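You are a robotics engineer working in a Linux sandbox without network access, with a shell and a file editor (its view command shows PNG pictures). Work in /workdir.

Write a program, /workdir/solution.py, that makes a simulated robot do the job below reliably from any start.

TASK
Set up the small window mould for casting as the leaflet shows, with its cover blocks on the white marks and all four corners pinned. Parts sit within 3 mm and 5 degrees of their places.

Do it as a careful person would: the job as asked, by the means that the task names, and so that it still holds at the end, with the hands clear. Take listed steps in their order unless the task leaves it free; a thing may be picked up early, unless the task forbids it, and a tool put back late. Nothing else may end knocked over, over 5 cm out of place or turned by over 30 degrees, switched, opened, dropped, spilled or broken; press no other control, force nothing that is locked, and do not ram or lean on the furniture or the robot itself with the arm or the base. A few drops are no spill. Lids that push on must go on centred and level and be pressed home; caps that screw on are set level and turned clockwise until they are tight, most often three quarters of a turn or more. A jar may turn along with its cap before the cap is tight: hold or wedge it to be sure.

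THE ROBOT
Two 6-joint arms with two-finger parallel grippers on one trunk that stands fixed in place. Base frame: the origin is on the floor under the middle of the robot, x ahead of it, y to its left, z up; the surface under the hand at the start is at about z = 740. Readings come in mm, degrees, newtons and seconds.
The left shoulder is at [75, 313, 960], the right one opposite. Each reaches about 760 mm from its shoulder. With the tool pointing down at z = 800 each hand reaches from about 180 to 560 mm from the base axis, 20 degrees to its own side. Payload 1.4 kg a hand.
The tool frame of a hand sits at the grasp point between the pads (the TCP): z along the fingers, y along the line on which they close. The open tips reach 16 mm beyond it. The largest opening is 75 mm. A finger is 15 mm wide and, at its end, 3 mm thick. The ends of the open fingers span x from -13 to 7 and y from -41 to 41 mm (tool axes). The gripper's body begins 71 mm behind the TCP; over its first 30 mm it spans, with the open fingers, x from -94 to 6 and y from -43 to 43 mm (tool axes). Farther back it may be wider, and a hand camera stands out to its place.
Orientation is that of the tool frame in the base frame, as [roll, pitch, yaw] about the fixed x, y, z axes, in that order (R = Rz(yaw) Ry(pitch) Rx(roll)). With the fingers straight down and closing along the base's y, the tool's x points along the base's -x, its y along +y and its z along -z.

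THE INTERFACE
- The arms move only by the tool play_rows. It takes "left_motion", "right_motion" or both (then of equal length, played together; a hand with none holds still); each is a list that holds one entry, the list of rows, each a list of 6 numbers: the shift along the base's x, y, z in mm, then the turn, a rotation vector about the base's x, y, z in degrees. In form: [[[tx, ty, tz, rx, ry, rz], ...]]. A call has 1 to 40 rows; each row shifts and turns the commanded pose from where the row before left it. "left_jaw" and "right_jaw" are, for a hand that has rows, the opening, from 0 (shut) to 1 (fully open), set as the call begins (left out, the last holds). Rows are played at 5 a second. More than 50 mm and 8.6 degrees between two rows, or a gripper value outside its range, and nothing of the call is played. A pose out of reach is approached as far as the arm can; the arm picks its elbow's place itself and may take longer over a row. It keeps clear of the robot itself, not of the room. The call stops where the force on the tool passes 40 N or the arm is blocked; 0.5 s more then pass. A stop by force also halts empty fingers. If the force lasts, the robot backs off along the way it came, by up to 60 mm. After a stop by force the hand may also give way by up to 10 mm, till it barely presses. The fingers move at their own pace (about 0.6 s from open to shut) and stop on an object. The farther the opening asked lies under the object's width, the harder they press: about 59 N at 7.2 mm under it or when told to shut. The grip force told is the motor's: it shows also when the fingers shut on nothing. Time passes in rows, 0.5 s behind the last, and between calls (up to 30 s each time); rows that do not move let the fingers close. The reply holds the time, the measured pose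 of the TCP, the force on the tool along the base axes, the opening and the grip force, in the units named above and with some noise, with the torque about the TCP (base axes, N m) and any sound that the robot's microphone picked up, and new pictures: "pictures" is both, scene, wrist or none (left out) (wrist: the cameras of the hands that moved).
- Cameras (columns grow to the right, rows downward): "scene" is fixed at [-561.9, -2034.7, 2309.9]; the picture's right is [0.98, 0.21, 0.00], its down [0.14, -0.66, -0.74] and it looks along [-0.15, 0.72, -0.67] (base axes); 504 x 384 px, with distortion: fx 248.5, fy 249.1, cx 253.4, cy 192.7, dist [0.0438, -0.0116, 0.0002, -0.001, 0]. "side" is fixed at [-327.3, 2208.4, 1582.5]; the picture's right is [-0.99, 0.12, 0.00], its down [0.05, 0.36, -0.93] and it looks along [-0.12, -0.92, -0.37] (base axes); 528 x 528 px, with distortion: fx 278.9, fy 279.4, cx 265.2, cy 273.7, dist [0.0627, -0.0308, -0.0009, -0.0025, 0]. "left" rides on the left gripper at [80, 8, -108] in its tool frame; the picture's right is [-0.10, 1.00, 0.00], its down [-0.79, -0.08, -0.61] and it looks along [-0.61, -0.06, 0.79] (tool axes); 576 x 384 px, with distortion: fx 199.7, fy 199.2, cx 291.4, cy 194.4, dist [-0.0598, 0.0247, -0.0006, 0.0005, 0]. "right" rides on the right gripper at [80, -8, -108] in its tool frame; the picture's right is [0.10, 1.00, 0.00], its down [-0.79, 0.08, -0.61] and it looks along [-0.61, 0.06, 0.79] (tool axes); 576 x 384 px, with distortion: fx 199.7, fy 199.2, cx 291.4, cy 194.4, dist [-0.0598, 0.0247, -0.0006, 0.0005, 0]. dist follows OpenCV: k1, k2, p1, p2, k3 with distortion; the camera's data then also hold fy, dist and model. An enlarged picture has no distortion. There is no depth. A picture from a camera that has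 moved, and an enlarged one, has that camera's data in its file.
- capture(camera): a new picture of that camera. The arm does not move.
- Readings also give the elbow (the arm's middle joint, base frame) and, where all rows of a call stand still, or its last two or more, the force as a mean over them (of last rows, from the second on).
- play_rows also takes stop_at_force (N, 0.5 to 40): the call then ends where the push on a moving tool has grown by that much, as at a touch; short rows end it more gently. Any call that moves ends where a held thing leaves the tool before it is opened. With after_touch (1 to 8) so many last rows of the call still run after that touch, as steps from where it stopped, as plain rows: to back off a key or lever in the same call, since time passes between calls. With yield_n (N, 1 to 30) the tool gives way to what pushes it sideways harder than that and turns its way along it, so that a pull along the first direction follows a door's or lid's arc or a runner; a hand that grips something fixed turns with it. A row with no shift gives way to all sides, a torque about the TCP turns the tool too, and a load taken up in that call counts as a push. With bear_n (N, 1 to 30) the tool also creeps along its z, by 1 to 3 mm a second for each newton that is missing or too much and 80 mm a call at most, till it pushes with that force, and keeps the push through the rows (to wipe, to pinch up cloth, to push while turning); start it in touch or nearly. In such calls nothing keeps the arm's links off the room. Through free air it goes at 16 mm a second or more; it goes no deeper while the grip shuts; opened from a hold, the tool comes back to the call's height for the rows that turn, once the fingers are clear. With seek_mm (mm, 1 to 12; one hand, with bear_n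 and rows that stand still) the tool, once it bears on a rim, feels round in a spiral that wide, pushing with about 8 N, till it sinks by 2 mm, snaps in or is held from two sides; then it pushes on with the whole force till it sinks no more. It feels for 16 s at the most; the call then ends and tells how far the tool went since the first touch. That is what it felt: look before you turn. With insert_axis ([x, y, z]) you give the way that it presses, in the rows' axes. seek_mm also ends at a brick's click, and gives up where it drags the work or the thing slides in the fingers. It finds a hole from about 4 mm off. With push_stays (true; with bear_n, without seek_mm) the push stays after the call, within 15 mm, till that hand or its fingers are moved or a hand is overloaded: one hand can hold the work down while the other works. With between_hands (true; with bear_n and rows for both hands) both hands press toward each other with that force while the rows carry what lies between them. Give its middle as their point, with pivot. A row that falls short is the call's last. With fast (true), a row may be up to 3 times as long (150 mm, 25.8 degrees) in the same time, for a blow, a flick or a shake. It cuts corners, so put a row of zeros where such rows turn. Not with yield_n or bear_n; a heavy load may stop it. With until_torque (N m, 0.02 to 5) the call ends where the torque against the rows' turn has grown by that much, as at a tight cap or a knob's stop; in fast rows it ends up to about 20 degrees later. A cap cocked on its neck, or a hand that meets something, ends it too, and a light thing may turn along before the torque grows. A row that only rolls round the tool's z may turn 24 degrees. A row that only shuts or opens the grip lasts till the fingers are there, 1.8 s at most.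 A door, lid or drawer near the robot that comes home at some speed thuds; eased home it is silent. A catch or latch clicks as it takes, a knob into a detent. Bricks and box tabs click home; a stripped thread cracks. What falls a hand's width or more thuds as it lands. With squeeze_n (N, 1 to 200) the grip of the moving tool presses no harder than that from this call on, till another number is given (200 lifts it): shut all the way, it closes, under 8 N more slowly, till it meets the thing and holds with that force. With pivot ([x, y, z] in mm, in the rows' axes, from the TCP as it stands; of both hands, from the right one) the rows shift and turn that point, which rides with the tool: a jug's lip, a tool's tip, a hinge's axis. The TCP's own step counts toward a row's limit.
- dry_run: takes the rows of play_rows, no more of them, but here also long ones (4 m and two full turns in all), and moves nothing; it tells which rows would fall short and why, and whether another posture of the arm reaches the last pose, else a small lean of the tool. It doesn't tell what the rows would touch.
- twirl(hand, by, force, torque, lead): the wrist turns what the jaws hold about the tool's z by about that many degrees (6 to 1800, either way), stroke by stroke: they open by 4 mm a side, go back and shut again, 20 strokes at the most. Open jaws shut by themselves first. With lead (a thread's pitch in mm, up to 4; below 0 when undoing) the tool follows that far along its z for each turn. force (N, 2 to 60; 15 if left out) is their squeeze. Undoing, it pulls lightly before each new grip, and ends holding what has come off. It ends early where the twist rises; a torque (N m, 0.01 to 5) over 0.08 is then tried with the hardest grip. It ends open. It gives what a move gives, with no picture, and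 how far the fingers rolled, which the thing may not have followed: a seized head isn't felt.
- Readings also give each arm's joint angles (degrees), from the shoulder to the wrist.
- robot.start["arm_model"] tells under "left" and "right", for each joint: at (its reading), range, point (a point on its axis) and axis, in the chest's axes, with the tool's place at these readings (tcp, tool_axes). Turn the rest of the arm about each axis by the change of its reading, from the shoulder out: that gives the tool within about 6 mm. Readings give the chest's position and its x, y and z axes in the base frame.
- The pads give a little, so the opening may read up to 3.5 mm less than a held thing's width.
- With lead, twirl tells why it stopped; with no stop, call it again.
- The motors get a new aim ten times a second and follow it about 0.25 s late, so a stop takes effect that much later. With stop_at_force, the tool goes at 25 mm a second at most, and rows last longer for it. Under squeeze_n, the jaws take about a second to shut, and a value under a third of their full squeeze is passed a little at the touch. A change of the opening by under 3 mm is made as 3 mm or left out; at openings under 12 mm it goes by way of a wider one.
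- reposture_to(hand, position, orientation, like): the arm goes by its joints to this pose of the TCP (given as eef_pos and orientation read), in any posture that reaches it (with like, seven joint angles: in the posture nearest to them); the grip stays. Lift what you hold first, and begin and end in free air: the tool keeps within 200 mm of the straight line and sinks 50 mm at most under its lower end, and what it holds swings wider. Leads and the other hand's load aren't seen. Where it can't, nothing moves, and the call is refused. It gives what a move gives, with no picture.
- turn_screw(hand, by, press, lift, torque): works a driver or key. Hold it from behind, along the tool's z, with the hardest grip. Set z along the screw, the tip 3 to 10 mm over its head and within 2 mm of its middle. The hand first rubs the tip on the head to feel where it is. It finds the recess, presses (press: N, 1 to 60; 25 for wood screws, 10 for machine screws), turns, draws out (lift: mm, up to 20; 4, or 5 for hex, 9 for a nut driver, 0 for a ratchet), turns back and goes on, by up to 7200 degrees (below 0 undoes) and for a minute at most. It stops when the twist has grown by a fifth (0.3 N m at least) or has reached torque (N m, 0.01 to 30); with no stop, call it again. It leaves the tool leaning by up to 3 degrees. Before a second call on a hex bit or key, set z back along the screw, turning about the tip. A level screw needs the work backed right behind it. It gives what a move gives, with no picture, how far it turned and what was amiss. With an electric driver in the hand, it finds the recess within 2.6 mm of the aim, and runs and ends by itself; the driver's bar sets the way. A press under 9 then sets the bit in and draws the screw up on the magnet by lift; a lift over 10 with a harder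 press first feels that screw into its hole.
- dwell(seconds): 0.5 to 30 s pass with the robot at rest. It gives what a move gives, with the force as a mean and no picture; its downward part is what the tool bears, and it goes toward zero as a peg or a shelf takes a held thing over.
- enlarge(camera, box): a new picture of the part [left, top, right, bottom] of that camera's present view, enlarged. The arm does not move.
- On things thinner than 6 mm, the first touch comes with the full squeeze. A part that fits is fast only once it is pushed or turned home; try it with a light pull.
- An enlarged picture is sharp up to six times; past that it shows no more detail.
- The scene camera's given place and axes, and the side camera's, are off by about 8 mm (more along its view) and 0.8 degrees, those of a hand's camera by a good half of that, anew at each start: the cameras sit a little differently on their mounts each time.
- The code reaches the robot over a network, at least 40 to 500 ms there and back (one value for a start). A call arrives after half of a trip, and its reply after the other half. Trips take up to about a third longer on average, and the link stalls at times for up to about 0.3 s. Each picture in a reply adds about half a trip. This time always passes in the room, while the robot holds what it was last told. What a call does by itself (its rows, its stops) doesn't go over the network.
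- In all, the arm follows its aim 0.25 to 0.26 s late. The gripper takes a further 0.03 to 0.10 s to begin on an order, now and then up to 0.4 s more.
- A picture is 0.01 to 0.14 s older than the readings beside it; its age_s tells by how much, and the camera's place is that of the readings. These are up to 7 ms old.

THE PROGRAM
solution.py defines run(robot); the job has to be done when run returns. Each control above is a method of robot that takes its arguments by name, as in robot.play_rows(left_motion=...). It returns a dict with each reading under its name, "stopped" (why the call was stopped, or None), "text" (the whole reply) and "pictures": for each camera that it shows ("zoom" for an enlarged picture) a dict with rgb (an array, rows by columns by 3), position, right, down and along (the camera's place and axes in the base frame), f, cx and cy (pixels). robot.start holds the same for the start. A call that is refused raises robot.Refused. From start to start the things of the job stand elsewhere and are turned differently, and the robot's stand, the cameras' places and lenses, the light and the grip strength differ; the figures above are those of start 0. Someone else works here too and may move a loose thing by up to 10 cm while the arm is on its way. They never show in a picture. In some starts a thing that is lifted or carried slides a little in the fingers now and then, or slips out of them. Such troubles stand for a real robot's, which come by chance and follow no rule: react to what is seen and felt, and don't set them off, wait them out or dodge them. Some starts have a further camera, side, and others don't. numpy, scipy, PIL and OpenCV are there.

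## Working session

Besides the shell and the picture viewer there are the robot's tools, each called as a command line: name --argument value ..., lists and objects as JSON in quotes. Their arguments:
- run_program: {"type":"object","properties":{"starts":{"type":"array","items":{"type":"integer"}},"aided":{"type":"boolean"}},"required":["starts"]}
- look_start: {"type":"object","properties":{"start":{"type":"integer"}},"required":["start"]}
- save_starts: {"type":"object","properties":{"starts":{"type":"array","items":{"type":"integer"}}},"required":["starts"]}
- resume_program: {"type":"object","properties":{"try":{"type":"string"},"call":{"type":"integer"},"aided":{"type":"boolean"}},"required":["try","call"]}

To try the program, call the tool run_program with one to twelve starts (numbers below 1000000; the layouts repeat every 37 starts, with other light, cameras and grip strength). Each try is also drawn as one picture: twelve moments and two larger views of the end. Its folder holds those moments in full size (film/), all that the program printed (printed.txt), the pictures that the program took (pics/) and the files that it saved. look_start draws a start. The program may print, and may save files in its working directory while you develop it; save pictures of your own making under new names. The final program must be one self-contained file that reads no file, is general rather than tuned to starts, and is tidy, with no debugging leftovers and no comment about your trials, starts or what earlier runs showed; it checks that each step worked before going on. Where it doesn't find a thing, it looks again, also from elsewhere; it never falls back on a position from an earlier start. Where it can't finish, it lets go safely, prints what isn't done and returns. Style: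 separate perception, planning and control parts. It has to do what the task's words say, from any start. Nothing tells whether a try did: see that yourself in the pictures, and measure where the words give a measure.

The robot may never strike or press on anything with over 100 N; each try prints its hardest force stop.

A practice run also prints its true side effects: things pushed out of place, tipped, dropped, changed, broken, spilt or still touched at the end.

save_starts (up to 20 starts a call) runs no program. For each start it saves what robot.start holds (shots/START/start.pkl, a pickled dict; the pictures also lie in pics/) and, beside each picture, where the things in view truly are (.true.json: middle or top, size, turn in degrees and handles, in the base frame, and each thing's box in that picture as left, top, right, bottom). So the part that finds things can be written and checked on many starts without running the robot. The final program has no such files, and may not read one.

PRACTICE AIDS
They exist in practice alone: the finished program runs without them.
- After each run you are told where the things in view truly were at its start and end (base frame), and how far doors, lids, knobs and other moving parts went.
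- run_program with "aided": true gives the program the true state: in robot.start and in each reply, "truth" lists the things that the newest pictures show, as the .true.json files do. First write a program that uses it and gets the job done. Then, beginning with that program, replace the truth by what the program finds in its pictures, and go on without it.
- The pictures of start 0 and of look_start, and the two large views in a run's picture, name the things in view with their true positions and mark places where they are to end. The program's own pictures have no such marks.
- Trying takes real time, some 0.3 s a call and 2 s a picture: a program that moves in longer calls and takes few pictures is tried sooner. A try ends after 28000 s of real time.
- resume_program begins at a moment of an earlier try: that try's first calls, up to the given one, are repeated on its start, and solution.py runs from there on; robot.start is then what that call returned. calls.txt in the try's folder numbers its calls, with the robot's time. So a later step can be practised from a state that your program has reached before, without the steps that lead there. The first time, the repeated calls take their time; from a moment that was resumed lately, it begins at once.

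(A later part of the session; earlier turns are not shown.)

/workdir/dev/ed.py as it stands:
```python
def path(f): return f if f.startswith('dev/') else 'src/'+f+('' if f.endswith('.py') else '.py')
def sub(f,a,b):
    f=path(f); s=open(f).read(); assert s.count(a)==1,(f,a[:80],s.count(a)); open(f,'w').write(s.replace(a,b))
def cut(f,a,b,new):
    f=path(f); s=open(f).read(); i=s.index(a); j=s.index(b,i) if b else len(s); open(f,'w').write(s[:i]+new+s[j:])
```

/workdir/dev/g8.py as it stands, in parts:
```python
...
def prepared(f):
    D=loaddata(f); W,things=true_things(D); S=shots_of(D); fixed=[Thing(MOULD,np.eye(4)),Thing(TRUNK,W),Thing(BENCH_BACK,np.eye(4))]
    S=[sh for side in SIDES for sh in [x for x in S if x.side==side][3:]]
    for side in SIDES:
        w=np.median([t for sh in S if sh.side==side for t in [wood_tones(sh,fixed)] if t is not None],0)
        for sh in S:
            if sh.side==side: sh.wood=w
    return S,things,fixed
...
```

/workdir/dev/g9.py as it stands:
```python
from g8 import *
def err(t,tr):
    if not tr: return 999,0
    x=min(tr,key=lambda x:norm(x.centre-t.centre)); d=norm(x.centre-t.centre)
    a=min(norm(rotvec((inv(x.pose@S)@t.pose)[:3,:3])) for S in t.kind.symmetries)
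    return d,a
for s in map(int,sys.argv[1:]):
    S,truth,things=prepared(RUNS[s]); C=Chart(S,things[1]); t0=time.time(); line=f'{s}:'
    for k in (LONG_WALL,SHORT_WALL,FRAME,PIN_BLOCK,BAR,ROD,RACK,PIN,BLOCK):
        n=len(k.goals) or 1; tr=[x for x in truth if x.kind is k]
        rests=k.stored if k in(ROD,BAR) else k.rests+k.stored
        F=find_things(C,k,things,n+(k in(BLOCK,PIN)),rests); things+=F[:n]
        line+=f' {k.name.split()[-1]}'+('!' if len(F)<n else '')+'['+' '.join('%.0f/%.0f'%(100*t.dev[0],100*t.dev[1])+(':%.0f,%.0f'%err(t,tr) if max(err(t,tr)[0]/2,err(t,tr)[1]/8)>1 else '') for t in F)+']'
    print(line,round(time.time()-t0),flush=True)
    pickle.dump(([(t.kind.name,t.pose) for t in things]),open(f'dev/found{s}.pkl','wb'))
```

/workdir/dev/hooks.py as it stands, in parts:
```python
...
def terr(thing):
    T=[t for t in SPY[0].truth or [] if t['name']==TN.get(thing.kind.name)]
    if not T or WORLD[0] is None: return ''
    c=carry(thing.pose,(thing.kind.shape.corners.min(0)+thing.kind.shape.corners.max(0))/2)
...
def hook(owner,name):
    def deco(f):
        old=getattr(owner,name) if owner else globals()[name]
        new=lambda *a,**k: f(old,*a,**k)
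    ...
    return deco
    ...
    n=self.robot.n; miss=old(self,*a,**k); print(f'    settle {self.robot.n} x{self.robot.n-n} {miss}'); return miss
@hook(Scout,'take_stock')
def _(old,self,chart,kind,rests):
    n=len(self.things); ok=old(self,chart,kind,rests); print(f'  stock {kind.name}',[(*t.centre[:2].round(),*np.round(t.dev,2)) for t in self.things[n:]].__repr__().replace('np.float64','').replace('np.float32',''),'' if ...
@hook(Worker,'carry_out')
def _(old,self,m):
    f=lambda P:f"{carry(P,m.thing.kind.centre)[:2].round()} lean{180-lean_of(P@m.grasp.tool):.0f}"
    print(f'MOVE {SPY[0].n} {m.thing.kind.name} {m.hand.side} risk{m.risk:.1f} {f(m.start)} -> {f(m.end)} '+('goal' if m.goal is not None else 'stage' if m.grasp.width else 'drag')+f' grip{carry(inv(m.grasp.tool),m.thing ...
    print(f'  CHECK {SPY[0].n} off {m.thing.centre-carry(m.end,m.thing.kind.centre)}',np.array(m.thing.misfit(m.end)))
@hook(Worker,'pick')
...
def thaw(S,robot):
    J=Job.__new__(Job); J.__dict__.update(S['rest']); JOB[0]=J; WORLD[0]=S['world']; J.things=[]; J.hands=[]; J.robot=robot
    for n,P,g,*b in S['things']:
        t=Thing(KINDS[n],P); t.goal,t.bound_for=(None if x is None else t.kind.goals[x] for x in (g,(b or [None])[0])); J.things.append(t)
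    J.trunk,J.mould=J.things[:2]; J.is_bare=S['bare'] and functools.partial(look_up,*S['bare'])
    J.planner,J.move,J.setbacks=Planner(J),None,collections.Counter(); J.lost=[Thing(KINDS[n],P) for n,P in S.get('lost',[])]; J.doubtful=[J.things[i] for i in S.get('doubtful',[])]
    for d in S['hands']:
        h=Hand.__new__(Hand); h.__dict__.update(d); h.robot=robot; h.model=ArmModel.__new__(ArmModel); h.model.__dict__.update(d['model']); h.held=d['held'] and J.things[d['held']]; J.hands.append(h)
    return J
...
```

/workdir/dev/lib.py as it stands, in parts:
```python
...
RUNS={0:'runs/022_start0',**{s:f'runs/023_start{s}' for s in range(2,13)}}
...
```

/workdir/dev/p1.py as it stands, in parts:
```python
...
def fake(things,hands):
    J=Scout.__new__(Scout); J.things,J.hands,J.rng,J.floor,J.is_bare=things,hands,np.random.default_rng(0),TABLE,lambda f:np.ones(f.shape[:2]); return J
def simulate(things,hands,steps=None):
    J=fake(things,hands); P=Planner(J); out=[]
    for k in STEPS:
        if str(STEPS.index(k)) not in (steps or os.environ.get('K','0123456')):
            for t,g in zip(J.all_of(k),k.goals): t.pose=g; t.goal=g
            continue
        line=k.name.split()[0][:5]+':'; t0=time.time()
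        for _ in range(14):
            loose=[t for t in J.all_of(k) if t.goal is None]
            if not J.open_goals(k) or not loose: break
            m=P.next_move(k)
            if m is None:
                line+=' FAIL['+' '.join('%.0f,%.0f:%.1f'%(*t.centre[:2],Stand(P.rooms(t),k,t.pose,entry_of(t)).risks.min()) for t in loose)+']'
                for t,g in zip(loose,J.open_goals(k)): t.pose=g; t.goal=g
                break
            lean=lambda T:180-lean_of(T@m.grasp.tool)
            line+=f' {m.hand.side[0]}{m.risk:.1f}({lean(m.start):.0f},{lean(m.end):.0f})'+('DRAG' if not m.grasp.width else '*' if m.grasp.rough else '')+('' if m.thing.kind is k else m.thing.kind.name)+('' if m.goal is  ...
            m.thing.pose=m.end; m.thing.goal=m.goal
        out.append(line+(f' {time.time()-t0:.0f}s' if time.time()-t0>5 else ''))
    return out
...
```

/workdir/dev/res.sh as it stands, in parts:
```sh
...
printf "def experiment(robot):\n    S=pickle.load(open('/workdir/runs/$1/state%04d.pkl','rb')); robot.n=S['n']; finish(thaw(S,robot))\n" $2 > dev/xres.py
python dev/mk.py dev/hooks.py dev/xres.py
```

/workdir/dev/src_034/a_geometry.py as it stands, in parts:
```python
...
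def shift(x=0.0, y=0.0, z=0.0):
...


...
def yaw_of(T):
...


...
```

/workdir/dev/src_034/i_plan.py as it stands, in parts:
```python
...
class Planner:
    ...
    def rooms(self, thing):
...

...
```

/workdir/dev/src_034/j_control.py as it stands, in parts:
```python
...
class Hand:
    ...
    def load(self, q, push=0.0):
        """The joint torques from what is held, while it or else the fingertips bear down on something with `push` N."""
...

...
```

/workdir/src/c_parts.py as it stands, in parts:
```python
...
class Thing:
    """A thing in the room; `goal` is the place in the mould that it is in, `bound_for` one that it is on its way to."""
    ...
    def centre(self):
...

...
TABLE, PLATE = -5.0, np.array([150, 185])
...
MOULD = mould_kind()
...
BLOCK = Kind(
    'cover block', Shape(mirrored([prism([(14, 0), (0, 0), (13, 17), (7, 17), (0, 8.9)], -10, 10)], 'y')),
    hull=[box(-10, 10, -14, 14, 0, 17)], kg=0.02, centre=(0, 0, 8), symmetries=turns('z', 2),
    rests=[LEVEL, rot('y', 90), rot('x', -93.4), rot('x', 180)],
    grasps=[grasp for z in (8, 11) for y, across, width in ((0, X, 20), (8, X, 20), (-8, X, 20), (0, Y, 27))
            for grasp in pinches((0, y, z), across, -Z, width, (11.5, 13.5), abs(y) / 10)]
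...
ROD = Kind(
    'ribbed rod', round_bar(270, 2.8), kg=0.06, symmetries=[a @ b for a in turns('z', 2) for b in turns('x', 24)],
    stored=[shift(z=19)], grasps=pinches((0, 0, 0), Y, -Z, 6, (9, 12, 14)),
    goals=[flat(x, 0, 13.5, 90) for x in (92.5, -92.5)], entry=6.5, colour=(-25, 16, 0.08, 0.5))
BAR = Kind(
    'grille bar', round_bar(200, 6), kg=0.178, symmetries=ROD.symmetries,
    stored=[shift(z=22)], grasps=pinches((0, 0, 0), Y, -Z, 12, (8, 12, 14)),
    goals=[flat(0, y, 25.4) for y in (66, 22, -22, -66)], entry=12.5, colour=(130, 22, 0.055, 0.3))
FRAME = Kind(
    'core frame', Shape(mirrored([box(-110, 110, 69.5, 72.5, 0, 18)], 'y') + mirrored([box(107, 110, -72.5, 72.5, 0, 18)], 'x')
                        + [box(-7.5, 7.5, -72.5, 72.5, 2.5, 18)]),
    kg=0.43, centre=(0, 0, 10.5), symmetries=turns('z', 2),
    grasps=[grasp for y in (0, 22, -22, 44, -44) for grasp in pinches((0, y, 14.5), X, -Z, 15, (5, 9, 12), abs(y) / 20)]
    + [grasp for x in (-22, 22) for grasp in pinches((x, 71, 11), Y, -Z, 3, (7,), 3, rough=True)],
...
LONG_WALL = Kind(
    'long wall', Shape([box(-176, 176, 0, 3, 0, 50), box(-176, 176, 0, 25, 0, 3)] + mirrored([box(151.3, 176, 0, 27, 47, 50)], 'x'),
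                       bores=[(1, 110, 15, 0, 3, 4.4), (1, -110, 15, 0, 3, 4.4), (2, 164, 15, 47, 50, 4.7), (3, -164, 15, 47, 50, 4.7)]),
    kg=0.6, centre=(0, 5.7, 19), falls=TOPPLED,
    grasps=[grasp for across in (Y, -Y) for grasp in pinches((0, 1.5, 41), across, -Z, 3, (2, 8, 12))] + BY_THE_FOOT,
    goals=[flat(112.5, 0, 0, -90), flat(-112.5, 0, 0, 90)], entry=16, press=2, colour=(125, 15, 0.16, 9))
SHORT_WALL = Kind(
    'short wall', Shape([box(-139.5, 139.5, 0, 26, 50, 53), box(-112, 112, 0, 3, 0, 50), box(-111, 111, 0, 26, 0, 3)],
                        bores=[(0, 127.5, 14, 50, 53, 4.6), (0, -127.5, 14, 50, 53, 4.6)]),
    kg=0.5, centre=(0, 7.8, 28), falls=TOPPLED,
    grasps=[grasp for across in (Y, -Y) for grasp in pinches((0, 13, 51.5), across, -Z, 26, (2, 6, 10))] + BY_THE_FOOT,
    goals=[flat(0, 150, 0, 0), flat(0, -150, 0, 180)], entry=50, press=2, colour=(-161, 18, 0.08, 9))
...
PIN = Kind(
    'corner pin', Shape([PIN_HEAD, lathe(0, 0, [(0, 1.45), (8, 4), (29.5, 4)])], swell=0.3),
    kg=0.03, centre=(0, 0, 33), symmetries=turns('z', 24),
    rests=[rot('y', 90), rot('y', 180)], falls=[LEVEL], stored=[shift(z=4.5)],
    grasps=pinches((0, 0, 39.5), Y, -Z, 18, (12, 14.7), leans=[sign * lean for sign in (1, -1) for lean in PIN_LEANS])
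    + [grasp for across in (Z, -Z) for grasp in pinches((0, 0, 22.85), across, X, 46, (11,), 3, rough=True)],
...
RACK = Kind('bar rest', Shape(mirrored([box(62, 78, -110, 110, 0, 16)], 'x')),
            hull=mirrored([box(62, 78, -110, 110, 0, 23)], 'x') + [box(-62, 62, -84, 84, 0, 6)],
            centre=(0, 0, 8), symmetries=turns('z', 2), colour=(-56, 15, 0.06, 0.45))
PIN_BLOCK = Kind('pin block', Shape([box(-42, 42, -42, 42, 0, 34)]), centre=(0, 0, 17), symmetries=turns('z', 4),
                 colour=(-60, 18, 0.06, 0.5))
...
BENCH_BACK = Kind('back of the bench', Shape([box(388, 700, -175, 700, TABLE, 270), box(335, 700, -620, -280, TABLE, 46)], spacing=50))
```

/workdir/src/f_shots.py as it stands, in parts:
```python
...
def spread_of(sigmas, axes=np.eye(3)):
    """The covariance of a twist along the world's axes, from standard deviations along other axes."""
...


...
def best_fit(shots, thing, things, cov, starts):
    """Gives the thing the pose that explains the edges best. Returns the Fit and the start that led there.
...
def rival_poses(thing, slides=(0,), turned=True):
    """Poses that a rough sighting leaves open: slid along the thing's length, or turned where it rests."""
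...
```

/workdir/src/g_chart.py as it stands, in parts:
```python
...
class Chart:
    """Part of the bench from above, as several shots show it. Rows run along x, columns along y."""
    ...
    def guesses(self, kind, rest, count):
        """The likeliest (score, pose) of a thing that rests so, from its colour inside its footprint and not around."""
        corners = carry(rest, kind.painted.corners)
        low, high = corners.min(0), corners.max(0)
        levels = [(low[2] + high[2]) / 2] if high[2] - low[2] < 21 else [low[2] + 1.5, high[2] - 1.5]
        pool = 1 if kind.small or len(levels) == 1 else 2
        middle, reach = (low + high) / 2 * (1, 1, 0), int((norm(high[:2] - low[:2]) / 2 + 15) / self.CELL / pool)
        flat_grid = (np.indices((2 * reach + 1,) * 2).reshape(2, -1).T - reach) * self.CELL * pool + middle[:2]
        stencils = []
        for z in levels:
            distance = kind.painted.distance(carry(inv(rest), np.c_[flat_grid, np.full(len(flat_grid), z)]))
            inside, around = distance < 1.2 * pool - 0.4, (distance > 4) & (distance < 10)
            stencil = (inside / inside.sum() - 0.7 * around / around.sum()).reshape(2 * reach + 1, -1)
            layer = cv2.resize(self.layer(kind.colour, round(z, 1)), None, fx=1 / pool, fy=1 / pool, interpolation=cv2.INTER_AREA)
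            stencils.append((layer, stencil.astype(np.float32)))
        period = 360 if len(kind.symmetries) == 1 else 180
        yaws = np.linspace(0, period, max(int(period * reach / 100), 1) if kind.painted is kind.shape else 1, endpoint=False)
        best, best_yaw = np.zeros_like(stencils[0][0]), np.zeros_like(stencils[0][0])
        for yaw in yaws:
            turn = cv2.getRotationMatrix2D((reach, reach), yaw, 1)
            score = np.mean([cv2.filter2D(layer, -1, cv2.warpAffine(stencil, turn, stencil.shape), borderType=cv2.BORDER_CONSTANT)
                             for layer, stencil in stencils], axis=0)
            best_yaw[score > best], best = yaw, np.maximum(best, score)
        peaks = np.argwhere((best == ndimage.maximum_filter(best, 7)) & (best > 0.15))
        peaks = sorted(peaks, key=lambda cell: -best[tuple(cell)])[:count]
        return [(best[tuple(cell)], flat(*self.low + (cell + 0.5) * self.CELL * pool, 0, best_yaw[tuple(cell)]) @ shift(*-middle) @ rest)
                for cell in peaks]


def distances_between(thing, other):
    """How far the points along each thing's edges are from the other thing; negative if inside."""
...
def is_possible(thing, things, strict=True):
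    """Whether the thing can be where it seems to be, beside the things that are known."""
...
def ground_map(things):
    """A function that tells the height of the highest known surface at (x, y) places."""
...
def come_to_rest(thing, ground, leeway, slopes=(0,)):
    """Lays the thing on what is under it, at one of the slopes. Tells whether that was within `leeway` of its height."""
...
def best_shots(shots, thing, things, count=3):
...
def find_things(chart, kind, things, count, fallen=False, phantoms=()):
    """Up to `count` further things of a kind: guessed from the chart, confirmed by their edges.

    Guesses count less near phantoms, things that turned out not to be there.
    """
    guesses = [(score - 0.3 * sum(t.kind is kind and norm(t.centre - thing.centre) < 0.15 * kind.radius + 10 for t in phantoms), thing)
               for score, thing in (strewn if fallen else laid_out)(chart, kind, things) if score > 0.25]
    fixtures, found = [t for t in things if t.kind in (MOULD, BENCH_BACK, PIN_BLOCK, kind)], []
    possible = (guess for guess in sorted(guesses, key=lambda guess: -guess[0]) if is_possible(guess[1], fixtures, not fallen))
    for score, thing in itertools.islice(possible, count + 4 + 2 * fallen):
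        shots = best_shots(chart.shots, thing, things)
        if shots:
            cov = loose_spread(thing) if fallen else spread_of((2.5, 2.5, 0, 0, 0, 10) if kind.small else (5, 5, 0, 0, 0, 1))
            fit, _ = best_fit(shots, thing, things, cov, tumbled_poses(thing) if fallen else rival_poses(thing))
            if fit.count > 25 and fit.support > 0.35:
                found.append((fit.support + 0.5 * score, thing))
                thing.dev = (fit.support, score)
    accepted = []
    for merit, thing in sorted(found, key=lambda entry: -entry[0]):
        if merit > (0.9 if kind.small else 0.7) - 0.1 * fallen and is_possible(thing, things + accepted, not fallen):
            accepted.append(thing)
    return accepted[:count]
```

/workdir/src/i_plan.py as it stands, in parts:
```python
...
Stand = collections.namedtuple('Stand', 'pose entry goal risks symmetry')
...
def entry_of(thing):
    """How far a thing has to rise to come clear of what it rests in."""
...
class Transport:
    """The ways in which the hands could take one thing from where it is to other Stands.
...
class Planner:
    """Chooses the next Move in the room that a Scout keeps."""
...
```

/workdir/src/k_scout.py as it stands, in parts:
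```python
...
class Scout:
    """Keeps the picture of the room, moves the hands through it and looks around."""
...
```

```bash
cd /workdir; cat > dev/ee.py <<'EOF'
from ed import *
H='dev/hooks.py'
cut(H,"@hook(Scout,'take_stock')","@hook(Worker,'carry_out')",'''@hook(None,'find_things')
def _(old,chart,kind,things,count,fallen=False,phantoms=()):
    F=old(chart,kind,things,count,fallen,phantoms)
    print(f'  stock {kind.name}',[(*t.centre[:2].round(),*np.round(t.dev,2)) for t in F].__repr__().replace('np.float64','').replace('np.float32',''),'FALLEN' if fallen else '' if len(F)>=count else 'SHORT'); return F
@hook(Scout,'identify')
def _(old,self,thing):
    try: old(self,thing)
    except Missing: print(f'  IDENT {SPY[0].n} no {thing.kind.name} at {thing.centre.round()}'); raise
    print(f'  IDENT {SPY[0].n} {thing.kind.name} at {thing.centre.round()} z-axis {thing.pose[:3,2]}'+terr(thing))
''')
sub(H,"('goal' if m.goal is not None else 'stage' if m.grasp.width else 'drag')","('goal' if m.goal is not None else 'handover' if m.onward else 'stage')")
sub(H,"    print(f'  CHECK {SPY[0].n} off","    m=m.onward or m\n    print(f'  CHECK {SPY[0].n} off")
sub(H,"J.planner,J.move,J.setbacks=Planner(J),None,collections.Counter();","J.planner,J.move,J.setbacks,J.phantoms=Planner(J),None,collections.Counter(),[];")
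sub('dev/p1.py',"    J=Scout.__new__(Scout); ","    J=Scout.__new__(Scout); J.phantoms=[]; ")
sub('dev/p1.py',"'%.0f,%.0f:%.1f'%(*t.centre[:2],Stand(P.rooms(t),k,t.pose,entry_of(t)).risks.min())","'%.0f,%.0f:%.1f'%(*t.centre[:2],Transport(J,t,[],0).awkwardness)")
sub('dev/p1.py',"('DRAG' if not m.grasp.width else '*' if m.grasp.rough else '')","('HANDOVER' if m.onward else '*' if m.grasp.rough else '')")
sub('dev/p1.py',"            m.thing.pose=m.end;","            m=m.onward or m\n            m.thing.pose=m.end;")
sub('dev/g9.py',"(LONG_WALL,SHORT_WALL,FRAME,PIN_BLOCK,BAR,ROD,RACK,PIN,BLOCK)","(LONG_WALL,SHORT_WALL,FRAME,PIN_BLOCK,RACK,BAR,ROD,PIN,BLOCK)")
sub('dev/g9.py',"F=find_things(C,k,things,n+(k in(BLOCK,PIN)),rests)","F=find_things(C,k,things,n+1)")
EOF
PYTHONPATH=dev python dev/ee.py; cat dev/lib.py | head -140; cat dev/g8.py; cat dev/r2.py
```

```text
import glob,os,pickle,json,time,sys
_root=os.path.dirname(os.path.dirname(os.path.abspath(__file__)))
for _f in sorted(glob.glob(_root+'/src/*.py')): exec(compile(open(_f).read(),_f,'exec'))
np.set_printoptions(precision=2,suppress=True,linewidth=170)
def loadpic(f):
    d=json.load(open(f.replace('.png','.json')))
    for k in ('position','right','down','along'): d[k]=np.array(d[k])
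    d['rgb']=cv2.imread(f)[:,:,::-1].copy()
    return d
def given(p):
    U,_,V=np.linalg.svd(np.c_[p['right'],p['down'],p['along']]); return frame(U@V,p['position'])
def save(f,rgb): cv2.imwrite(f,np.ascontiguousarray(rgb[:,:,::-1]))
def overlay(view,sights,x,k=1,w=None):
    im=cv2.resize(view.rgb,None,fx=k,fy=k,interpolation=cv2.INTER_CUBIC); n=0
    for s in sights:
        if s.view is not view: continue
        if not s.choose(x): continue
        s.slopes(x,np.eye(7))
        st,ex=s.scan(4); good=(st*np.exp(-.5*(ex/.7)**2)).max(1)>.3
        for u,g in zip(s.pixels,good):
            a,b=np.rint((u+.5)*k-.5).astype(int); im[b:b+(2 if k>1 else 1),a:a+(2 if k>1 else 1)]=(0,255,0) if g else (255,0,0)
    return im
def grid(ims,cols,f='pics/mont.png'):
    ims=list(ims)
    while len(ims)%cols: ims.append(ims[0]*0)
    save(f,np.vstack([np.hstack(ims[i:i+cols]) for i in range(0,len(ims),cols)]))
def fit_geometry(builder,P,fixed,obs,widths=(2.5,2,1.5,1,1,.8),prior=1.5,blockers=lambda o:[],verbose=True):
    """obs: list of dict(views=[View], rel=pose in camera)."""
    P=dict(P); names=[k for k in P if k not in fixed]
    for width in widths:
        B=Shape(*builder(P)); V0=B.corners; dV=[]
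        for k in names:
            Q=dict(P);Q[k]+=.01; dV.append((corners_of(*builder(Q))-V0)/.01)
        dV=np.array(dV); dP=dV[:,B.ends[:,0]]*(1-B.fraction)[None,:,None]+dV[:,B.ends[:,1]]*B.fraction[None,:,None]
        H=np.eye(len(names))/prior**2; g=np.zeros(len(names)); keep=[]; sup=[]; rs=[]
        for o in obs:
            Js=[];Ks=[];ws=[];ms=[]
            for v in o['views']:
                s=Sight(v,B,lambda x:o['rel']@twist(x),blockers(o))
                if not s.choose(np.zeros(6)): continue
                J=np.stack([s.offsets(.001*c)/.001 for c in np.eye(6)],1)
                K=np.stack([((v.project(carry(o['rel'],B.points[s.index]+.01*d[s.index]))-s.pixels)*s.normal).sum(1)/.01 for d in dP],1)
                st,ex=s.scan(int(3*width)+2); w=st*np.exp(-.5*(ex/width)**2); k=w.argmax(1); r=np.arange(len(k))
                Js.append(J);Ks.append(K);ws.append(w[r,k]);ms.append(np.clip(ex[r,k],-20,20))
            if not Js: continue
            J,K,w,m=np.vstack(Js),np.vstack(Ks),np.hstack(ws),np.hstack(ms)
            A=inv(J.T@(J*w[:,None])+np.eye(6)*.1); Bm=J.T@(K*w[:,None]); b=J.T@(w*m)
            H+=K.T@(K*w[:,None])-Bm.T@A@Bm; g+=K.T@(w*m)-Bm.T@A@b; keep.append((o,A,Bm,b)); sup.append(np.mean(w>.3)); rs.append(np.sqrt((w*m*m).sum()/w.sum()))
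        d=np.linalg.solve(H,g)*1.3
        for k,x in zip(names,d): P[k]+=x
        for o,A,Bm,b in keep: o['rel']=o['rel']@twist(A@(b*1.3-Bm@d))
        if verbose: print('w',width,'sup',np.mean(sup).round(3),'rms',np.mean(rs).round(3),'maxstep',np.abs(d).max().round(2))
    sg=np.sqrt(np.diag(inv(H)))
    print(', '.join(f'{k}={P[k]:.2f}'+(f'(±{s:.2f})' if s>.1 else '') for k,s in zip(names,sg)))
    return P
def survey(s):
    D=pickle.load(open(f'runs/010_start{s}/data.pkl','rb'))
    for d in D:
        for p in d['pics']: p['rgb']=cv2.imdecode(p['rgb'],1)
    return D
SURVEYED=[0,1,3,5,8,10,12,15,16,20,30,34]
def loadrun(f):
    D=pickle.load(open(f,'rb'))
    for d in D:
        for p in d['pics']: p['rgb']=cv2.imdecode(p['rgb'],1)
    return D

def corners_of(S,O=(),bores=()): return np.vstack(list(S)+list(O)+[ring(x,y,z,r) for _,x,y,*e,r in bores for z in e])
def loaddata(f):
    D=pickle.load(open(f+'/data.pkl','rb'))
    for d in D['shots']:
        for p in d['pics']: p['rgb']=cv2.imdecode(p['rgb'],1)
    return D
def reshot(d,camera=None):
    return Shot(d['pics'],d.get('camera',d['camera0']) if camera is None else camera,d.get('cov',d['cov0']),d['seat'],d['opening'])
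def triangulate(rays):
    A=sum(np.eye(3)-np.outer(d,d) for o,d in rays); b=sum((np.eye(3)-np.outer(d,d))@o for o,d in rays); return np.linalg.solve(A,b)
def truth_of(D):
    out={}
    for d in D['shots']:
        for t in d['truth'] or []: out[t['name'],tuple(np.round(t['centre'][:2]))]=t
    return list(out.values())
NAMES={'cover block':BLOCK,'ribbed rod':ROD,'short grille bar':BAR,'core frame':FRAME,'long mould wall':LONG_WALL,'short mould wall':SHORT_WALL,'corner pin':PIN,'bar rest':RACK,'pin block':PIN_BLOCK}
def models_of(D):
    out={}
    for h,m in D['models'].items(): out[h]=ArmModel(h,np.eye(4)); out[h].__dict__.update(m)
    return out
def true_things(D):
    T=truth_of(D); b=[t for t in T if t['name']=='mould pallet']; out=[]
    if b: W=inv(flat(*b[0]['centre'][:2],745,b[0]['yaw']+90))
    else:
        p=np.mean([inv(m.stand)[:2,3] for m in models_of(D).values()],0); W=inv(flat(*(np.round((p-(20,0))/50)*50+(30,0)),745))
    for t in T:
        k=NAMES.get(t['name'])
        if k is None: continue
        x,y,z=t['centre']; a=t['yaw']
        if k is PIN: P=flat(x,y,z,a+270)@frame(rot('y',90))@shift(0,0,-23) if t['tilt']>45 else flat(x,y,z-23,a)
        elif k in(ROD,BAR): P=flat(x,y,z,a)
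        elif k is RACK: P=flat(x,y,740,a+90)
        else: P=flat(x,y,740,a)@shift(0,{LONG_WALL:-13.5,SHORT_WALL:-13}.get(k,0),0)
        out.append(Thing(k,W@P))
    return W,out
RUNS={0:'runs/022_start0',**{s:f'runs/023_start{s}' for s in range(2,13)}}
def shots_of(D):
    Ms=models_of(D); out=[]
    for d in D['shots']:
        sh=reshot(d,d['camera'] if d.get('fixed') else Ms[d['side']].camera(d['q'])); sh.n=d['n']; sh.side=d['side']
        if not d.get('fixed'): sh.cov=Ms[d['side']].camera_spread(d['q'])
        out.append(sh)
    return out

KINDS={k.name:k for k in STEPS+(RACK,PIN_BLOCK,MOULD,TRUNK,BENCH_BACK)}
def load2(f):
    D=pickle.load(open(f+'/data.pkl','rb')); return {d['n']:d for d in D['shots']},D
def shot2(d):
    pics=[dict(p,rgb=cv2.imdecode(p['rgb'],1)[:,:,::-1]) for p in d['pics']]
    sh=Shot(pics,d.get('camera',d['camera0']),d.get('cov',d['cov0']),d['seat'],d['opening']); sh.n=d['n']
    if 'hands' in d: sh.hands=[(s,p,m) for s,(p,m) in zip([PALM,FINGERS[1],FINGERS[-1]]*2,d['hands'])]
    things=[Thing(KINDS[n],P) for n,P,g in d['things']]
    for t,(n,P,g) in zip(things,d['things']): t.goal=P if g else None
    return sh,things
def show_measure(d,k=-1,which='after'):
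    sh,things=shot2(d); ims=[]
    if not d['measures']: return [v.rgb for v in sh.views]
    m=d['measures'][k]; t=things[m['index']]; t.pose=m[which]; sh.camera=m['camera2' if which=='after' else 'camera']
    S=sh.sights(t.kind.shape,lambda x:inv(sh.camera)@t.pose,sh.blockers(things,t),gap=3)
    for v in sh.views:
        im=overlay(v,S,np.zeros(7)).copy(); im=cv2.resize(im,(576,384)); cv2.putText(im,str(d['n']),(5,20),0,.7,(255,255,0),2); ims.append(im)
    return ims
def show_all(d,k=0,scale=1):
    sh,things=shot2(d); v=sh.views[k]
    S=[s for t in things if t.kind not in(TRUNK,BENCH_BACK) for s in sh.sights(t.kind.shape,lambda x,t=t:inv(sh.camera)@t.pose,sh.blockers(things,t),gap=3)]
    return overlay(v,S,np.zeros(7),scale).copy()
import sys; sys.path.insert(0,'dev')
from lib import *
def prepared(f):
    D=loaddata(f); W,things=true_things(D); S=shots_of(D); fixed=[Thing(MOULD,np.eye(4)),Thing(TRUNK,W),Thing(BENCH_BACK,np.eye(4))]
    S=[sh for side in SIDES for sh in [x for x in S if x.side==side][3:]]
    for side in SIDES:
        w=np.median([t for sh in S if sh.side==side for t in [wood_tones(sh,fixed)] if t is not None],0)
        for sh in S:
            if sh.side==side: sh.wood=w
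    return S,things,fixed
if __name__=='__main__':
    S,things,fixed=prepared(RUNS[int(sys.argv[1])]); C=Chart(S,fixed[1]); ims=[]
    for k in (None,)+STEPS+(RACK,PIN_BLOCK):
        t=time.time()
        if k is None: L=C.layer(None,TABLE)
        else:
            G=C.guesses(k,shift(z=TABLE)@(k.stored if k in(ROD,BAR) else k.rests)[0],7); L=list(C.layers.values())[-1]
            tr=[x for x in things if x.kind is k]
            print(k.name,len(tr),round(time.time()-t,1),[f'{sc:.2f}:{min([norm(carry(P,k.centre)-x.centre) for x in tr]+[999]):.0f}' for sc,P in G])
        im=np.dstack([L*255]*3).astype(np.uint8); cv2.putText(im,k.name if k else 'wood',(5,20),0,.6,(255,255,0),1); ims.append(im)
    grid(ims,3)
import sys; sys.path.insert(0,'dev')
from lib import *
room=Room([],740.)
for spin in (0,20,30,45,60,75,90,-20,-30,-45,-60,-75,-90,110,-110):
    line=f'{spin:5d}'
    for lean in (30,40,45,50,55,60,65,70,75):
        R=tool_turn(0,lean)@rot('z',spin); best=0
        rs=np.arange(560,800,2.)
        tools=np.array([fingertip_on(np.array([60+r,-300,748.]),R[None])[0] for r in rs])
        ok=slack(backward('right',tools))>2
        gap=room.gaps(tools[:1],hand_balls(0))[0]
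        line+=f' {rs[ok].max() if ok.any() else 0:4.0f}/{gap:3.0f}'
    print(line)
import json,glob
for s in range(37):
    seen={}
    for f in glob.glob(f'shots/{s}/pics/*.true.json'):
        for t in json.load(open(f))['things']: seen[(t['name'],tuple(t['centre']))]=t
    out=[]
    for t in seen.values():
        c=np.array(t['centre']); r=min(np.hypot(*(c[:2]-(60,sy))) for sy in (300,-300))
        if t['name'] in('cover block','corner pin') and r>630 or t['name']=='core frame' and r>600: out.append(f"{t['name'].split()[1]} {r:.0f}@{c[0]:.0f},{c[1]:.0f} y{t['yaw']:.0f} t{t['tilt']}")
    if out: print(s,out)
```

```bash
cd /workdir; export OMP_NUM_THREADS=1; mkdir -p dev/foundbak; cp dev/found*.pkl dev/foundbak/; sed -i "s/pickle.dump((\[(t.kind.name,t.pose) for t in things\]),open(f'dev\/found{s}.pkl','wb'))/pass/" dev/g9.py; (timeout 550 python dev/g9.py 0 2 3 4 5 6 > /tmp/g9a.txt 2>&1 &) ; timeout 550 python dev/g9.py 7 8 9 10 11 12 > /tmp/g9b.txt 2>&1; sleep 20; cat /tmp/g9a.txt /tmp/g9b.txt
```

```text
0: wall[92/50 81/54] wall[96/62 88/60] frame[86/62:2,1] block[93/60] rest[72/58] bar[98/90 89/89 87/89 84/89] rod[95/78:3,0 92/78:4,0] pin[85/85 81/85 81/84:2,4 70/85:3,1] block[83/94:2,0 83/86 73/92 69/90] 36
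2: wall[88/60 93/47] wall[96/60 77/57] frame[86/61:3,0] block[91/68:999,0] rest[63/57:999,0 60/38:999,0] bar[90/89 87/90:2,0 87/88:3,0 86/88:3,0] rod![93/71:3,0] pin[84/86 77/83:478,33 78/78:425,157 67/89:207,25] block[94/87 87/89 86/88 76/91] 34
3: wall[92/57 93/50] wall[89/65 73/65] frame[84/49] block[94/49:999,0] rest[60/58:999,0] bar[98/89 96/90:2,1 95/91:3,1 92/89:2,1] rod[90/78 83/78] pin[99/73:78,93 92/80 85/89:109,94 81/88] block[90/85 84/89 84/87 76/91 60/67:206,14] 34
4: wall[79/53:3,0 74/51:2,0] wall[94/66 74/63:2,0] frame[88/57] block[80/64] rest[70/57 57/30:20,90] bar[84/86 85/83 82/87 81/87:2,0] rod[98/75:5,0 91/74] pin[92/90:2,2 88/94:3,1 80/92:3,1 77/88] block[94/93 90/90 89/89 89/89] 33
5: wall[90/55 78/57] wall[82/69 73/64] frame[88/60] block[92/72:999,0] rest[67/57:999,0] bar[99/88 96/87 93/86:3,0 93/87:2,0] rod[96/74:6,0 89/77:3,0] pin[83/85 73/85:2,1 73/74:2,5 62/87:66,1] block[81/86 80/85 67/87 69/78:5,0] 34
6: wall[88/51 85/57] wall[97/68 97/65] frame[93/63 57/37:31,0] block[90/59:999,0] rest[59/57:999,0] bar[86/88:3,1 84/86:3,0 78/88:3,0 74/88:5,0] rod[88/74:5,1 88/74:3,1] pin[93/81 89/89 81/81 75/85:6,2] block[84/88:3,0 79/95:3,7 84/82 72/89:2,0] 35
7: wall[93/53 92/42] wall[96/56 81/59] frame[72/61:2,0] block[93/72] rest[57/52] bar[84/83:7,0 82/86:3,0 77/79:6,0 66/90:6,0] rod[91/69:3,0 88/66:2,0] pin[86/92:3,0 88/84:3,3 85/90 87/84] block[89/90 88/87 80/88 64/94 59/68:292,28] 36
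8: wall[95/52 89/43] wall[68/57 63/62] frame[86/57] block[85/70] rest[58/60] bar[100/89:4,1 91/87:15,0 82/90 84/87] rod[96/75 93/81] pin[82/92 85/85 86/81 74/74] block[82/95 82/91 79/92 70/93 56/69:181,53] 34
9: wall[94/58 67/48] wall[90/66 86/64] frame[83/58] block[85/59] rest[68/60] bar[97/84 79/87 79/85 75/88] rod[97/68:5,0 85/70:5,0] pin[89/95 86/89 83/88:2,2 79/89] block[86/94 85/89:3,0 80/86:4,1 69/87] 35
10: wall[93/55 79/47:3,0] wall[95/64 91/58] frame[89/58] block[64/70] rest[56/51:2,0] bar[98/88:2,1 94/88:2,0 87/88 87/89] rod[99/74:3,0 97/76] pin[80/89 80/84:3,1 76/86:7,1 71/84] block[87/91 87/90 73/88 72/90] 32
11: wall[95/52:2,0 84/48] wall[86/64:3,1 85/65] frame[79/56] block[86/53] rest[69/58] bar[82/87 82/87 80/86 59/86:2,1] rod[99/78 93/79] pin[97/80 88/87 76/87 74/84] block[79/96 78/93 83/79:3,0 76/83:2,0] 34
12: wall[76/54 70/48] wall[94/61 75/60] frame[92/59] block[92/75] rest[64/55] bar[89/77:3,1 83/87:6,1 82/87:5,0 78/89:4,0] rod[95/77:2,1 91/77] pin[91/89 85/98 79/89 79/87] block[92/88 82/86 79/88 78/91:2,0] 34
```

```bash
cd /workdir; export OMP_NUM_THREADS=1; cat > dev/q2.py <<'EOF'
from g8 import *
print([(n,P[:3,3].round()) for n,P in pickle.load(open('dev/found2.pkl','rb')) if 'rod' in n or 'rest' in n])
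S,truth,things=prepared(RUNS[2]); C=Chart(S,things[1])
for k in (LONG_WALL,SHORT_WALL,FRAME,PIN_BLOCK,RACK,BAR): things+=find_things(C,k,things,len(k.goals) or 1)
print([(t.kind.name,t.centre.round(),round(yaw_of(t.pose))) for t in things if t.kind in(RACK,BAR)], [(t.centre.round()) for t in truth if t.kind is ROD])
G=ground_map(things)
for sc,P in C.guesses(ROD,shift(z=TABLE)@ROD.stored[0],5):
    t=Thing(ROD,P); print(round(sc,2),t.centre.round(),round(yaw_of(P)),come_to_rest(t,G,6),is_possible(Thing(ROD,P),things))
    t=Thing(ROD,P); fit,_=best_fit(best_shots(S,t,things),t,things,spread_of((5,5,0,0,0,1)),rival_poses(t)); print('   ',fit.support,fit.count,t.centre.round(),[ (o.kind.name,distances_between(t,o).min().round(1)) for o in things if distances_between(t,o).min()<1])
EOF
python dev/q2.py; timeout 500 python dev/p1.py 0 2 3 4 5
```

```text
[('ribbed rod', array([ -86., -421.,   14.])), ('bar rest', array([ -89., -327.,   -5.]))]
[('bar rest', array([ -89., -327.,    3.]), 0), ('grille bar', array([ -89., -234.,   17.]), 0), ('grille bar', array([ -87., -346.,   17.]), 0), ('grille bar', array([ -86., -308.,   17.]), 0), ('grille bar', array([ -86., -272.,   17.]), 0)] [array([ -89., -384.,   14.]), array([ -89., -422.,   14.])]
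0.71 [ -86. -421.   14.] 0 True True
    0.9279069767441861 430 [ -86. -421.   14.] [('bar rest', np.float64(0.3))]
0.71 [ -84. -421.   14.] 0 True True
    0.9262672811059908 434 [ -84. -421.   14.] [('bar rest', np.float64(0.3))]
0.71 [ -81. -421.   14.] 0 True True
    0.9246575342465754 438 [ -81. -421.   14.] [('bar rest', np.float64(0.3))]
0.71 [ -79. -421.   14.] 0 True True
    0.9125560538116592 446 [ -79. -421.   14.] [('bar rest', np.float64(0.3))]
0.71 [ -76. -421.   14.] 0 True True
    0.8943820224719101 445 [ -78. -421.   14.] [('bar rest', np.float64(0.3))]
0 cover: r9.7(0,0)>-27,-13 l4.3(0,0) r12.8(0,0)>-24,-11 l7.5(6,6) r5.5(6,6) r4.3(6,6) 6s | ribbe: l4.6(30,15) r4.5(6,6) | grill: l3.9(0,0) l3.9(0,0) r3.9(0,15) r3.9(0,15) | core: l4.3(24,24) | long: l5.2(12,12) l3.3(6,6) | short: l3.8(18,18) l3.2(0,0) | corne: l5.7(50,40) l6.0(38,52) l11.5(10,10)>-60,188 l5.5(42,48) l12.2(40,40)>194,-7 r5.5(46,44) 13s
2 cover: r11.5(0,0)>-9,-17 l6.2(0,0) l6.6(36,36) r5.5(6,6) r4.4(6,6) 7s | ribbe: r4.4(0,0) | grill: l3.9(0,0) r3.9(0,15) r3.9(0,15) r3.9(0,0) | core: l4.1(18,18) | long: l8.4(6,6)>194,-26 l3.6(12,12) l3.3(6,6) | short: l8.0(6,6)>163,-26 l3.3(0,0) l3.2(0,0) | corne: l11.8(0,0)>226,31 l5.9(38,52) l11.5(10,10)>36,185 l5.5(42,48) l12.2(25,25)>73,-181 r5.5(42,48) l11.9(30,0)>-68,-178 r5.5(46,44) 13s
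3 cover: r7.4(36,36) r4.9(18,18) r4.8(24,24) r5.3(24,24) | ribbe: r4.8(28,24) r4.4(0,15) | grill: r3.9(0,15) r3.9(16,6) r3.9(0,0) r3.9(0,0) | core: l8.1(42,42) | long: l3.7(36,36) l3.3(6,6) | short: l8.0(0,0)>-194,-102 r3.2(0,0) l3.2(0,0) | corne: l12.1(34,34)>-60,188 l5.5(42,48) l16.2(42,27)*>61,211 l5.5(46,44) l7.8(40,62) l13.3(37,34)>-189,-153 r5.5(50,40) 13s
4 cover: r9.7(0,0)>-27,-13 l4.3(0,0) r10.4(6,6)>-29,-24 l4.9(18,18) r4.7(24,24) r10.3(18,18)>3,-22 l4.7(18,18) 7s | ribbe: l5.6(45,0) r4.4(0,15) | grill: l3.9(15,0) r4.0(6,31) r4.0(12,19) r3.9(0,15) | core: l8.0(42,42) | long: l3.3(12,12) l3.3(6,6) | short: l7.9(0,0)>-186,-28 r3.2(6,6) l3.2(0,0) | corne: l7.5(44,56) l5.5(50,40) l12.8(30,15)>30,216 l6.1(44,48) l18.6(38,38)*>-175,-96 l5.5(42,48) 8s
5 cover: r9.8(6,6)>-6,-23 l4.3(0,0) r11.2(18,18)>-7,14 l5.5(6,6) r11.5(24,24)>-6,-26 r5.7(12,12) r30.3(62,62)*>195,-283 r4.7(18,18) 11s | ribbe: l5.1(35,23) r4.4(0,15) | grill: l3.9(15,0) r4.0(0,30) r3.9(6,16) r3.9(0,15) | core: l4.6(36,36) | long: l8.2(18,18)>172,23 l3.5(6,6) l3.3(6,6) | short: l8.3(12,12)>173,93 l3.5(6,6) l3.2(0,0) | corne: l11.3(0,0)>-42,186 l5.5(42,48) l11.9(28,28)>-59,181 l5.5(42,48) l6.2(38,52) l7.4(28,62) 8s
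```

```bash
cd /workdir; export OMP_NUM_THREADS=1; cat > dev/ee.py <<'EOF'
from ed import *
sub('g_chart',"""        peaks = np.argwhere((best == ndimage.maximum_filter(best, 7)) & (best > 0.15))
        peaks = sorted(peaks, key=lambda cell: -best[tuple(cell)])[:count]
""","""        labels, number = ndimage.label((best == ndimage.maximum_filter(best, 7)) & (best > 0.15), np.ones((3, 3)))
        peaks = np.array(ndimage.maximum_position(best, labels, np.arange(number) + 1))
        peaks = sorted(peaks, key=lambda cell: -best[tuple(cell)])[:count]
""")
cut('g_chart',"    fixtures, found = [t for t in things","    for score, thing in itertools.islice","""    fixtures, found = [t for t in things if t.kind in (MOULD, BENCH_BACK, PIN_BLOCK, kind)], []
    least = (0.9 if kind.small else 0.7) - 0.1 * fallen
    possible = ((score, thing) for score, thing in sorted(guesses, key=lambda guess: -guess[0])
                if is_possible(thing, fixtures + [sure for merit, sure in found if merit > least + 0.35], not fallen))
""")
sub('g_chart',"if merit > (0.9 if kind.small else 0.7) - 0.1 * fallen and","if merit > least and")
EOF
PYTHONPATH=dev python dev/ee.py; (timeout 500 python dev/p1.py 6 7 8 9 10 11 12 > /tmp/p1.txt 2>&1 &); timeout 550 python dev/g9.py 2 3 5 6 7 8 ; sleep 30; cat /tmp/p1.txt; cat src/h_room.py | sed -n 1,80p
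```

```text
2: wall[88/60 93/47] wall[96/60 77/57] frame[86/61:3,0] block[91/68:999,0] rest[63/57:999,0 60/38:999,0] bar[90/89 87/90:2,0 87/88:3,0 86/88:3,0] rod[85/71:32,0 79/70:13,0] pin[84/86 77/83:478,33 78/78:425,157 67/89:207,25] block[94/87 87/89 86/88 76/91] 62
3: wall[92/57 93/50] wall[89/65 73/65] frame[84/49] block[94/49:999,0] rest[60/58:999,0] bar[98/89 96/90:2,1 95/91:3,1 92/89:2,1] rod[90/78 83/78] pin[99/73:78,93 92/80 85/89:109,94 81/88] block[90/85 84/89 84/87 76/91 60/67:206,14] 91
5: wall[90/55 78/57] wall[82/69 73/64] frame[88/60] block[92/72:999,0] rest[67/57:999,0] bar[99/88 96/87 93/86:3,0 93/87:2,0] rod[96/74:6,0 89/77:3,0] pin[83/85 73/85:2,1 73/74:2,5 62/87:66,1] block[81/86 80/85 67/87 69/78:5,0] 76
6: wall[88/51 85/57] wall[97/68 97/65] frame[93/63] block[90/59:999,0] rest[59/57:999,0] bar[86/88:3,1 84/86:3,0 78/88:3,0 74/88:5,0] rod[88/74:5,1 88/74:3,1] pin[93/81 89/89 81/81 75/85:6,2] block[84/88:3,0 79/95:3,7 84/82 72/89:2,0] 76
7: wall[93/53 92/42] wall[96/56 81/59] frame[72/61:2,0] block[93/72] rest[57/52] bar[84/83:7,0 82/86:3,0 77/79:6,0 66/90:6,0] rod[89/69:9,0 84/66:11,0] pin[86/92:3,0 88/84:3,3 85/90 87/84] block[89/90 88/87 80/88 64/94 59/68:292,28] 65
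8: wall[95/52 89/43] wall[68/57 63/62] frame[86/57] block[85/70] rest[58/60] bar[100/89:4,1 91/87:15,0 82/90 84/87] rod[96/75 93/81] pin[82/92 85/85 86/81 74/74] block[82/95 82/91 79/92 70/93 56/69:181,53] 93
6 cover: r6.1(0,0) r5.6(6,6) r4.7(18,18) r6.8(36,36) | ribbe: r4.4(15,0) r4.4(0,0) | grill: r3.9(0,0) r3.9(0,0) r3.9(0,0) r3.9(0,0) | core: r4.3(24,24) | long: l9.0(42,42)>181,-112 r3.7(0,0) l3.3(6,6) | short: l4.1(24,24) l3.2(0,0) | corne: l5.7(42,48) l11.9(18,10)>-57,224 l5.6(38,52) l12.4(25,20)>-3,210 l5.7(42,48) l12.2(0,0)>17,211 l5.5(42,48) 13s
7 cover: r9.7(0,0)>-9,-17 l4.3(0,0) r11.5(0,0)>-7,14 l6.1(0,0) r5.5(6,6) r4.3(6,6) 24s | ribbe: l5.2(38,28) r4.4(15,0) | grill: l3.9(0,0) r3.9(0,15) r3.9(0,15) r3.9(0,0) 5s | core: r5.0(30,30) | long: l8.4(12,12)>201,25 l3.6(0,0) l3.3(6,6) 8s | short: l5.0(24,24) l3.2(0,0) | corne: l5.7(50,40) l5.5(50,40) l5.5(46,44) l5.7(38,52) 6s
8 cover: r5.7(30,30) r5.5(6,6) r5.5(6,6) r6.3(30,30) | ribbe: r4.4(19,12) r4.4(0,15) | grill: r3.9(6,6) r3.9(0,0) r3.9(0,0) r3.9(0,0) | core: l6.1(42,42) | long: l8.8(0,0)>-13,492 l3.3(0,0) l3.4(18,18) 10s | short: l8.8(0,0)>66,391 l3.6(36,36) l3.2(0,0) 7s | corne: l5.5(42,48) l5.9(37,56) l11.6(10,10)>-43,195 l5.5(42,48) l16.3(48,40)>-55,264 r7.2(34,56) 25s
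9 cover: r5.7(30,30) r5.5(6,6) r10.9(24,24)>-9,-17 r5.2(6,6) r6.0(30,30) 8s | ribbe: r4.7(12,12) r4.4(15,0) | grill: r3.9(16,6) r3.9(0,0) r3.9(0,0) r3.9(0,0) | core: l4.7(42,42) | long: l8.9(42,42)>169,-85 r3.4(6,6) l3.3(12,12) 6s | short: l5.1(24,24) l3.2(0,0) | corne: l11.9(20,20)>-3,210 l5.5(42,48) l11.7(20,20)>20,186 l5.5(42,48) l12.1(18,10)>36,185 l5.5(42,48) l13.2(15,0)>129,178 l5.8(50,40) 44s
10 cover: r9.7(0,0)>2,-21 l4.3(0,0) r11.6(6,6)>-24,-11 l6.1(0,0) r11.1(18,18)>7,-11 l5.5(6,6) r5.7(30,30) 26s | ribbe: r5.1(30,30) r4.4(15,0) | grill: r4.0(19,19) r3.9(0,15) r3.9(6,6) r3.9(0,0) 6s | core: r4.7(42,42) | long: l8.7(30,30)>175,-33 l3.7(12,12) l3.3(6,6) 6s | short: l8.5(18,18)>207,4 l3.6(36,36) l3.2(0,0) 8s | corne: l7.3(44,56) l12.3(20,20)>129,178 l6.0(31,62) l6.3(34,56) l11.8(15,0)>183,132 l5.6(38,52) 30s
11 cover: r9.7(6,6)>-9,-17 l4.3(0,0) r5.5(6,6) r10.8(42,42)>-7,14 l4.5(12,12) r19.0(53,53)*>-6,-26 r4.9(12,12) 22s | ribbe: l5.1(45,0) r4.4(0,15) | grill: r3.9(12,19) r3.9(6,16) r3.9(0,15) r3.9(6,6) | core: l4.5(36,36) | long: l8.2(18,18)>-4,-221 r3.3(6,6) l3.3(6,6) 5s | short: l8.4(0,0)>129,342 l3.3(12,12) l3.2(0,0) | corne: l11.6(10,10)>-4,223 l5.5(42,48) l11.5(10,10)>-68,-178 r5.5(46,44) l6.3(40,52) l9.2(40,62) 28s
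12 cover: r5.5(6,6) r5.5(6,6) r4.4(6,6) r4.4(6,6) | ribbe: r4.4(15,0) r4.4(0,0) | grill: r3.9(0,0) r3.9(0,0) r3.9(0,0) r3.9(6,6) 6s | core: r4.4(30,30) | long: l9.2(6,6)>265,379 l3.7(12,12) l3.3(12,12) 6s | short: r3.3(12,12) l3.2(0,0) | corne: l5.5(42,48) l12.2(18,10)>24,245 l5.5(42,48) l7.8(37,56) l11.8(18,10)>-60,188 l5.5(42,48) 23s

# ============================================================================ planning: free space and routes

@functools.lru_cache(64)
def hand_balls(opening):
    """Spheres (x, y, z, radius) that fill the hand, in the tool's frame."""
    rows = ((13.5, 1.7, -5.5), (10.5, 2, -8), (6.5, 2.4, -10.5), (2, 2.8, -15), (-3, 3.2, -19), (-9, 4, -23), (-17, 5.3, -32),
            (-27, 8, -40), (-41, 11.5, -56), (-57, 14, -78))
    finger = [(x, r, z, r) for z, r, far in rows for x in np.linspace(far, 6.5 - r, 4 if z > 5 else 5)]
    finger += [(x, y, 15.5, 0) for x in (6, -6.5) for y in (0, 2.5)] + [(-84, y, -52, 10) for y in (5, 18)]
    finger = np.array(finger) + (0, opening / 2, 0, 0)
    body = [(x, y, -86, 19) for x in (-79, -56, -32, -9) for y in (-34, -11, 11, 34)]
    body += [(x, y, z, 9) for x in (-90, 2) for y in (-43, 43) for z in (-75, -97)]
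    body += [(-44, 0, -125, 36), (-44, 0, -166, 45), (60, 0, -126, 14), (25, 0, -126, 14)]
    body += [(89, y, -124, 17) for y in (-16, 0, 16)]
    return np.vstack([finger, finger * (1, -1, 1, 1), body])


def held_balls(kind, grip):
    return np.c_[carry(grip, kind.outline), np.zeros(len(kind.outline))]


def arm_boxes(model, q):
    """An arm's upper arm, forearm and hand as (pose, boxes)."""
    links = link_frames(q)
    return [(model.stand @ sided(model.side, links[1]), np.array([[(-55, -55, 0), (55, 55, 264)]])),
            (model.stand @ sided(model.side, links[2]), np.array([[(-115, -60, -60), (60, 60, 315)]])),
            (model.tool(q), np.array([[(-115, -75, -230), (127, 75, -58)], [(-95, -32, -58), (10, 32, -22)], [(-38, -16, -22), (10, 16, 18)]]))]


class Room:
    """Obstacles, as posed boxes over a level floor."""

    ROOMY = 25.0

    def __init__(self, posed_boxes, floor=TABLE):
        self.floor, self.boxes = floor, []
        for pose, boxes in posed_boxes:
            for low, high in boxes:
                corners = carry(pose, box(*np.c_[low, high].ravel()))
                self.boxes.append((inv(pose @ shift(*(low + high) / 2)), (high - low) / 2, corners.min(0), corners.max(0)))

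    def gaps(self, poses, balls, cap=ROOMY, floor=True):
        """For each pose, how far the spheres that ride on it stay from all obstacles, up to cap."""
        centres = (poses[:, :3, :3] @ balls[:, :3].T + poses[:, :3, 3:]).transpose(1, 0, 2).reshape(3, -1).astype(np.float32)
        radii = np.tile(balls[:, 3], len(poses)).astype(np.float32)
        gap = np.minimum(centres[2] - radii - (self.floor if floor else -np.inf), cap)
        lows, highs = centres - (radii + cap), centres + (radii + cap)
        least, most = lows.min(1), highs.max(1)
        for back, half, low, high in self.boxes:
            if (least < high).all() and (most > low).all():
                near = np.flatnonzero((lows[2] < high[2]) & (highs[0] > low[0]) & (lows[0] < high[0])
                                      & (highs[1] > low[1]) & (lows[1] < high[1]))
                outside = np.abs(carry(back, centres[:, near].T)) - half
                distance = norm(np.maximum(outside, 0), axis=1) + np.minimum(outside.max(1, initial=-99), 0)
                gap[near] = np.minimum(gap[near], distance - radii[near])
        return gap.reshape(len(poses), -1).min(1)


BODY = Room([(np.eye(4), TRUNK.boxes)])


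def body_gaps(side, qs, balls, cap=Room.ROOMY):
    """How far the hand is from where its controller, which goes by the readings, halts it before the trunk."""
    poses, gaps = forward(side, qs), np.full(len(qs), float(cap))
    near = poses[:, 0, 3] < 350
    if near.any():
        gaps[near] = BODY.gaps(poses[near], balls, cap + 8) - 8
    return gaps


def moved(poses, by):
    poses = np.array(poses)
    poses[..., :3, 3] += by
    return poses


def stride(poses, qs):
    """The size of the steps between neighbouring poses: mm, with turns counted in."""
    chord = norm(np.diff(poses[:, :3, :3], axis=0), axis=(1, 2)) / np.sqrt(8)
```

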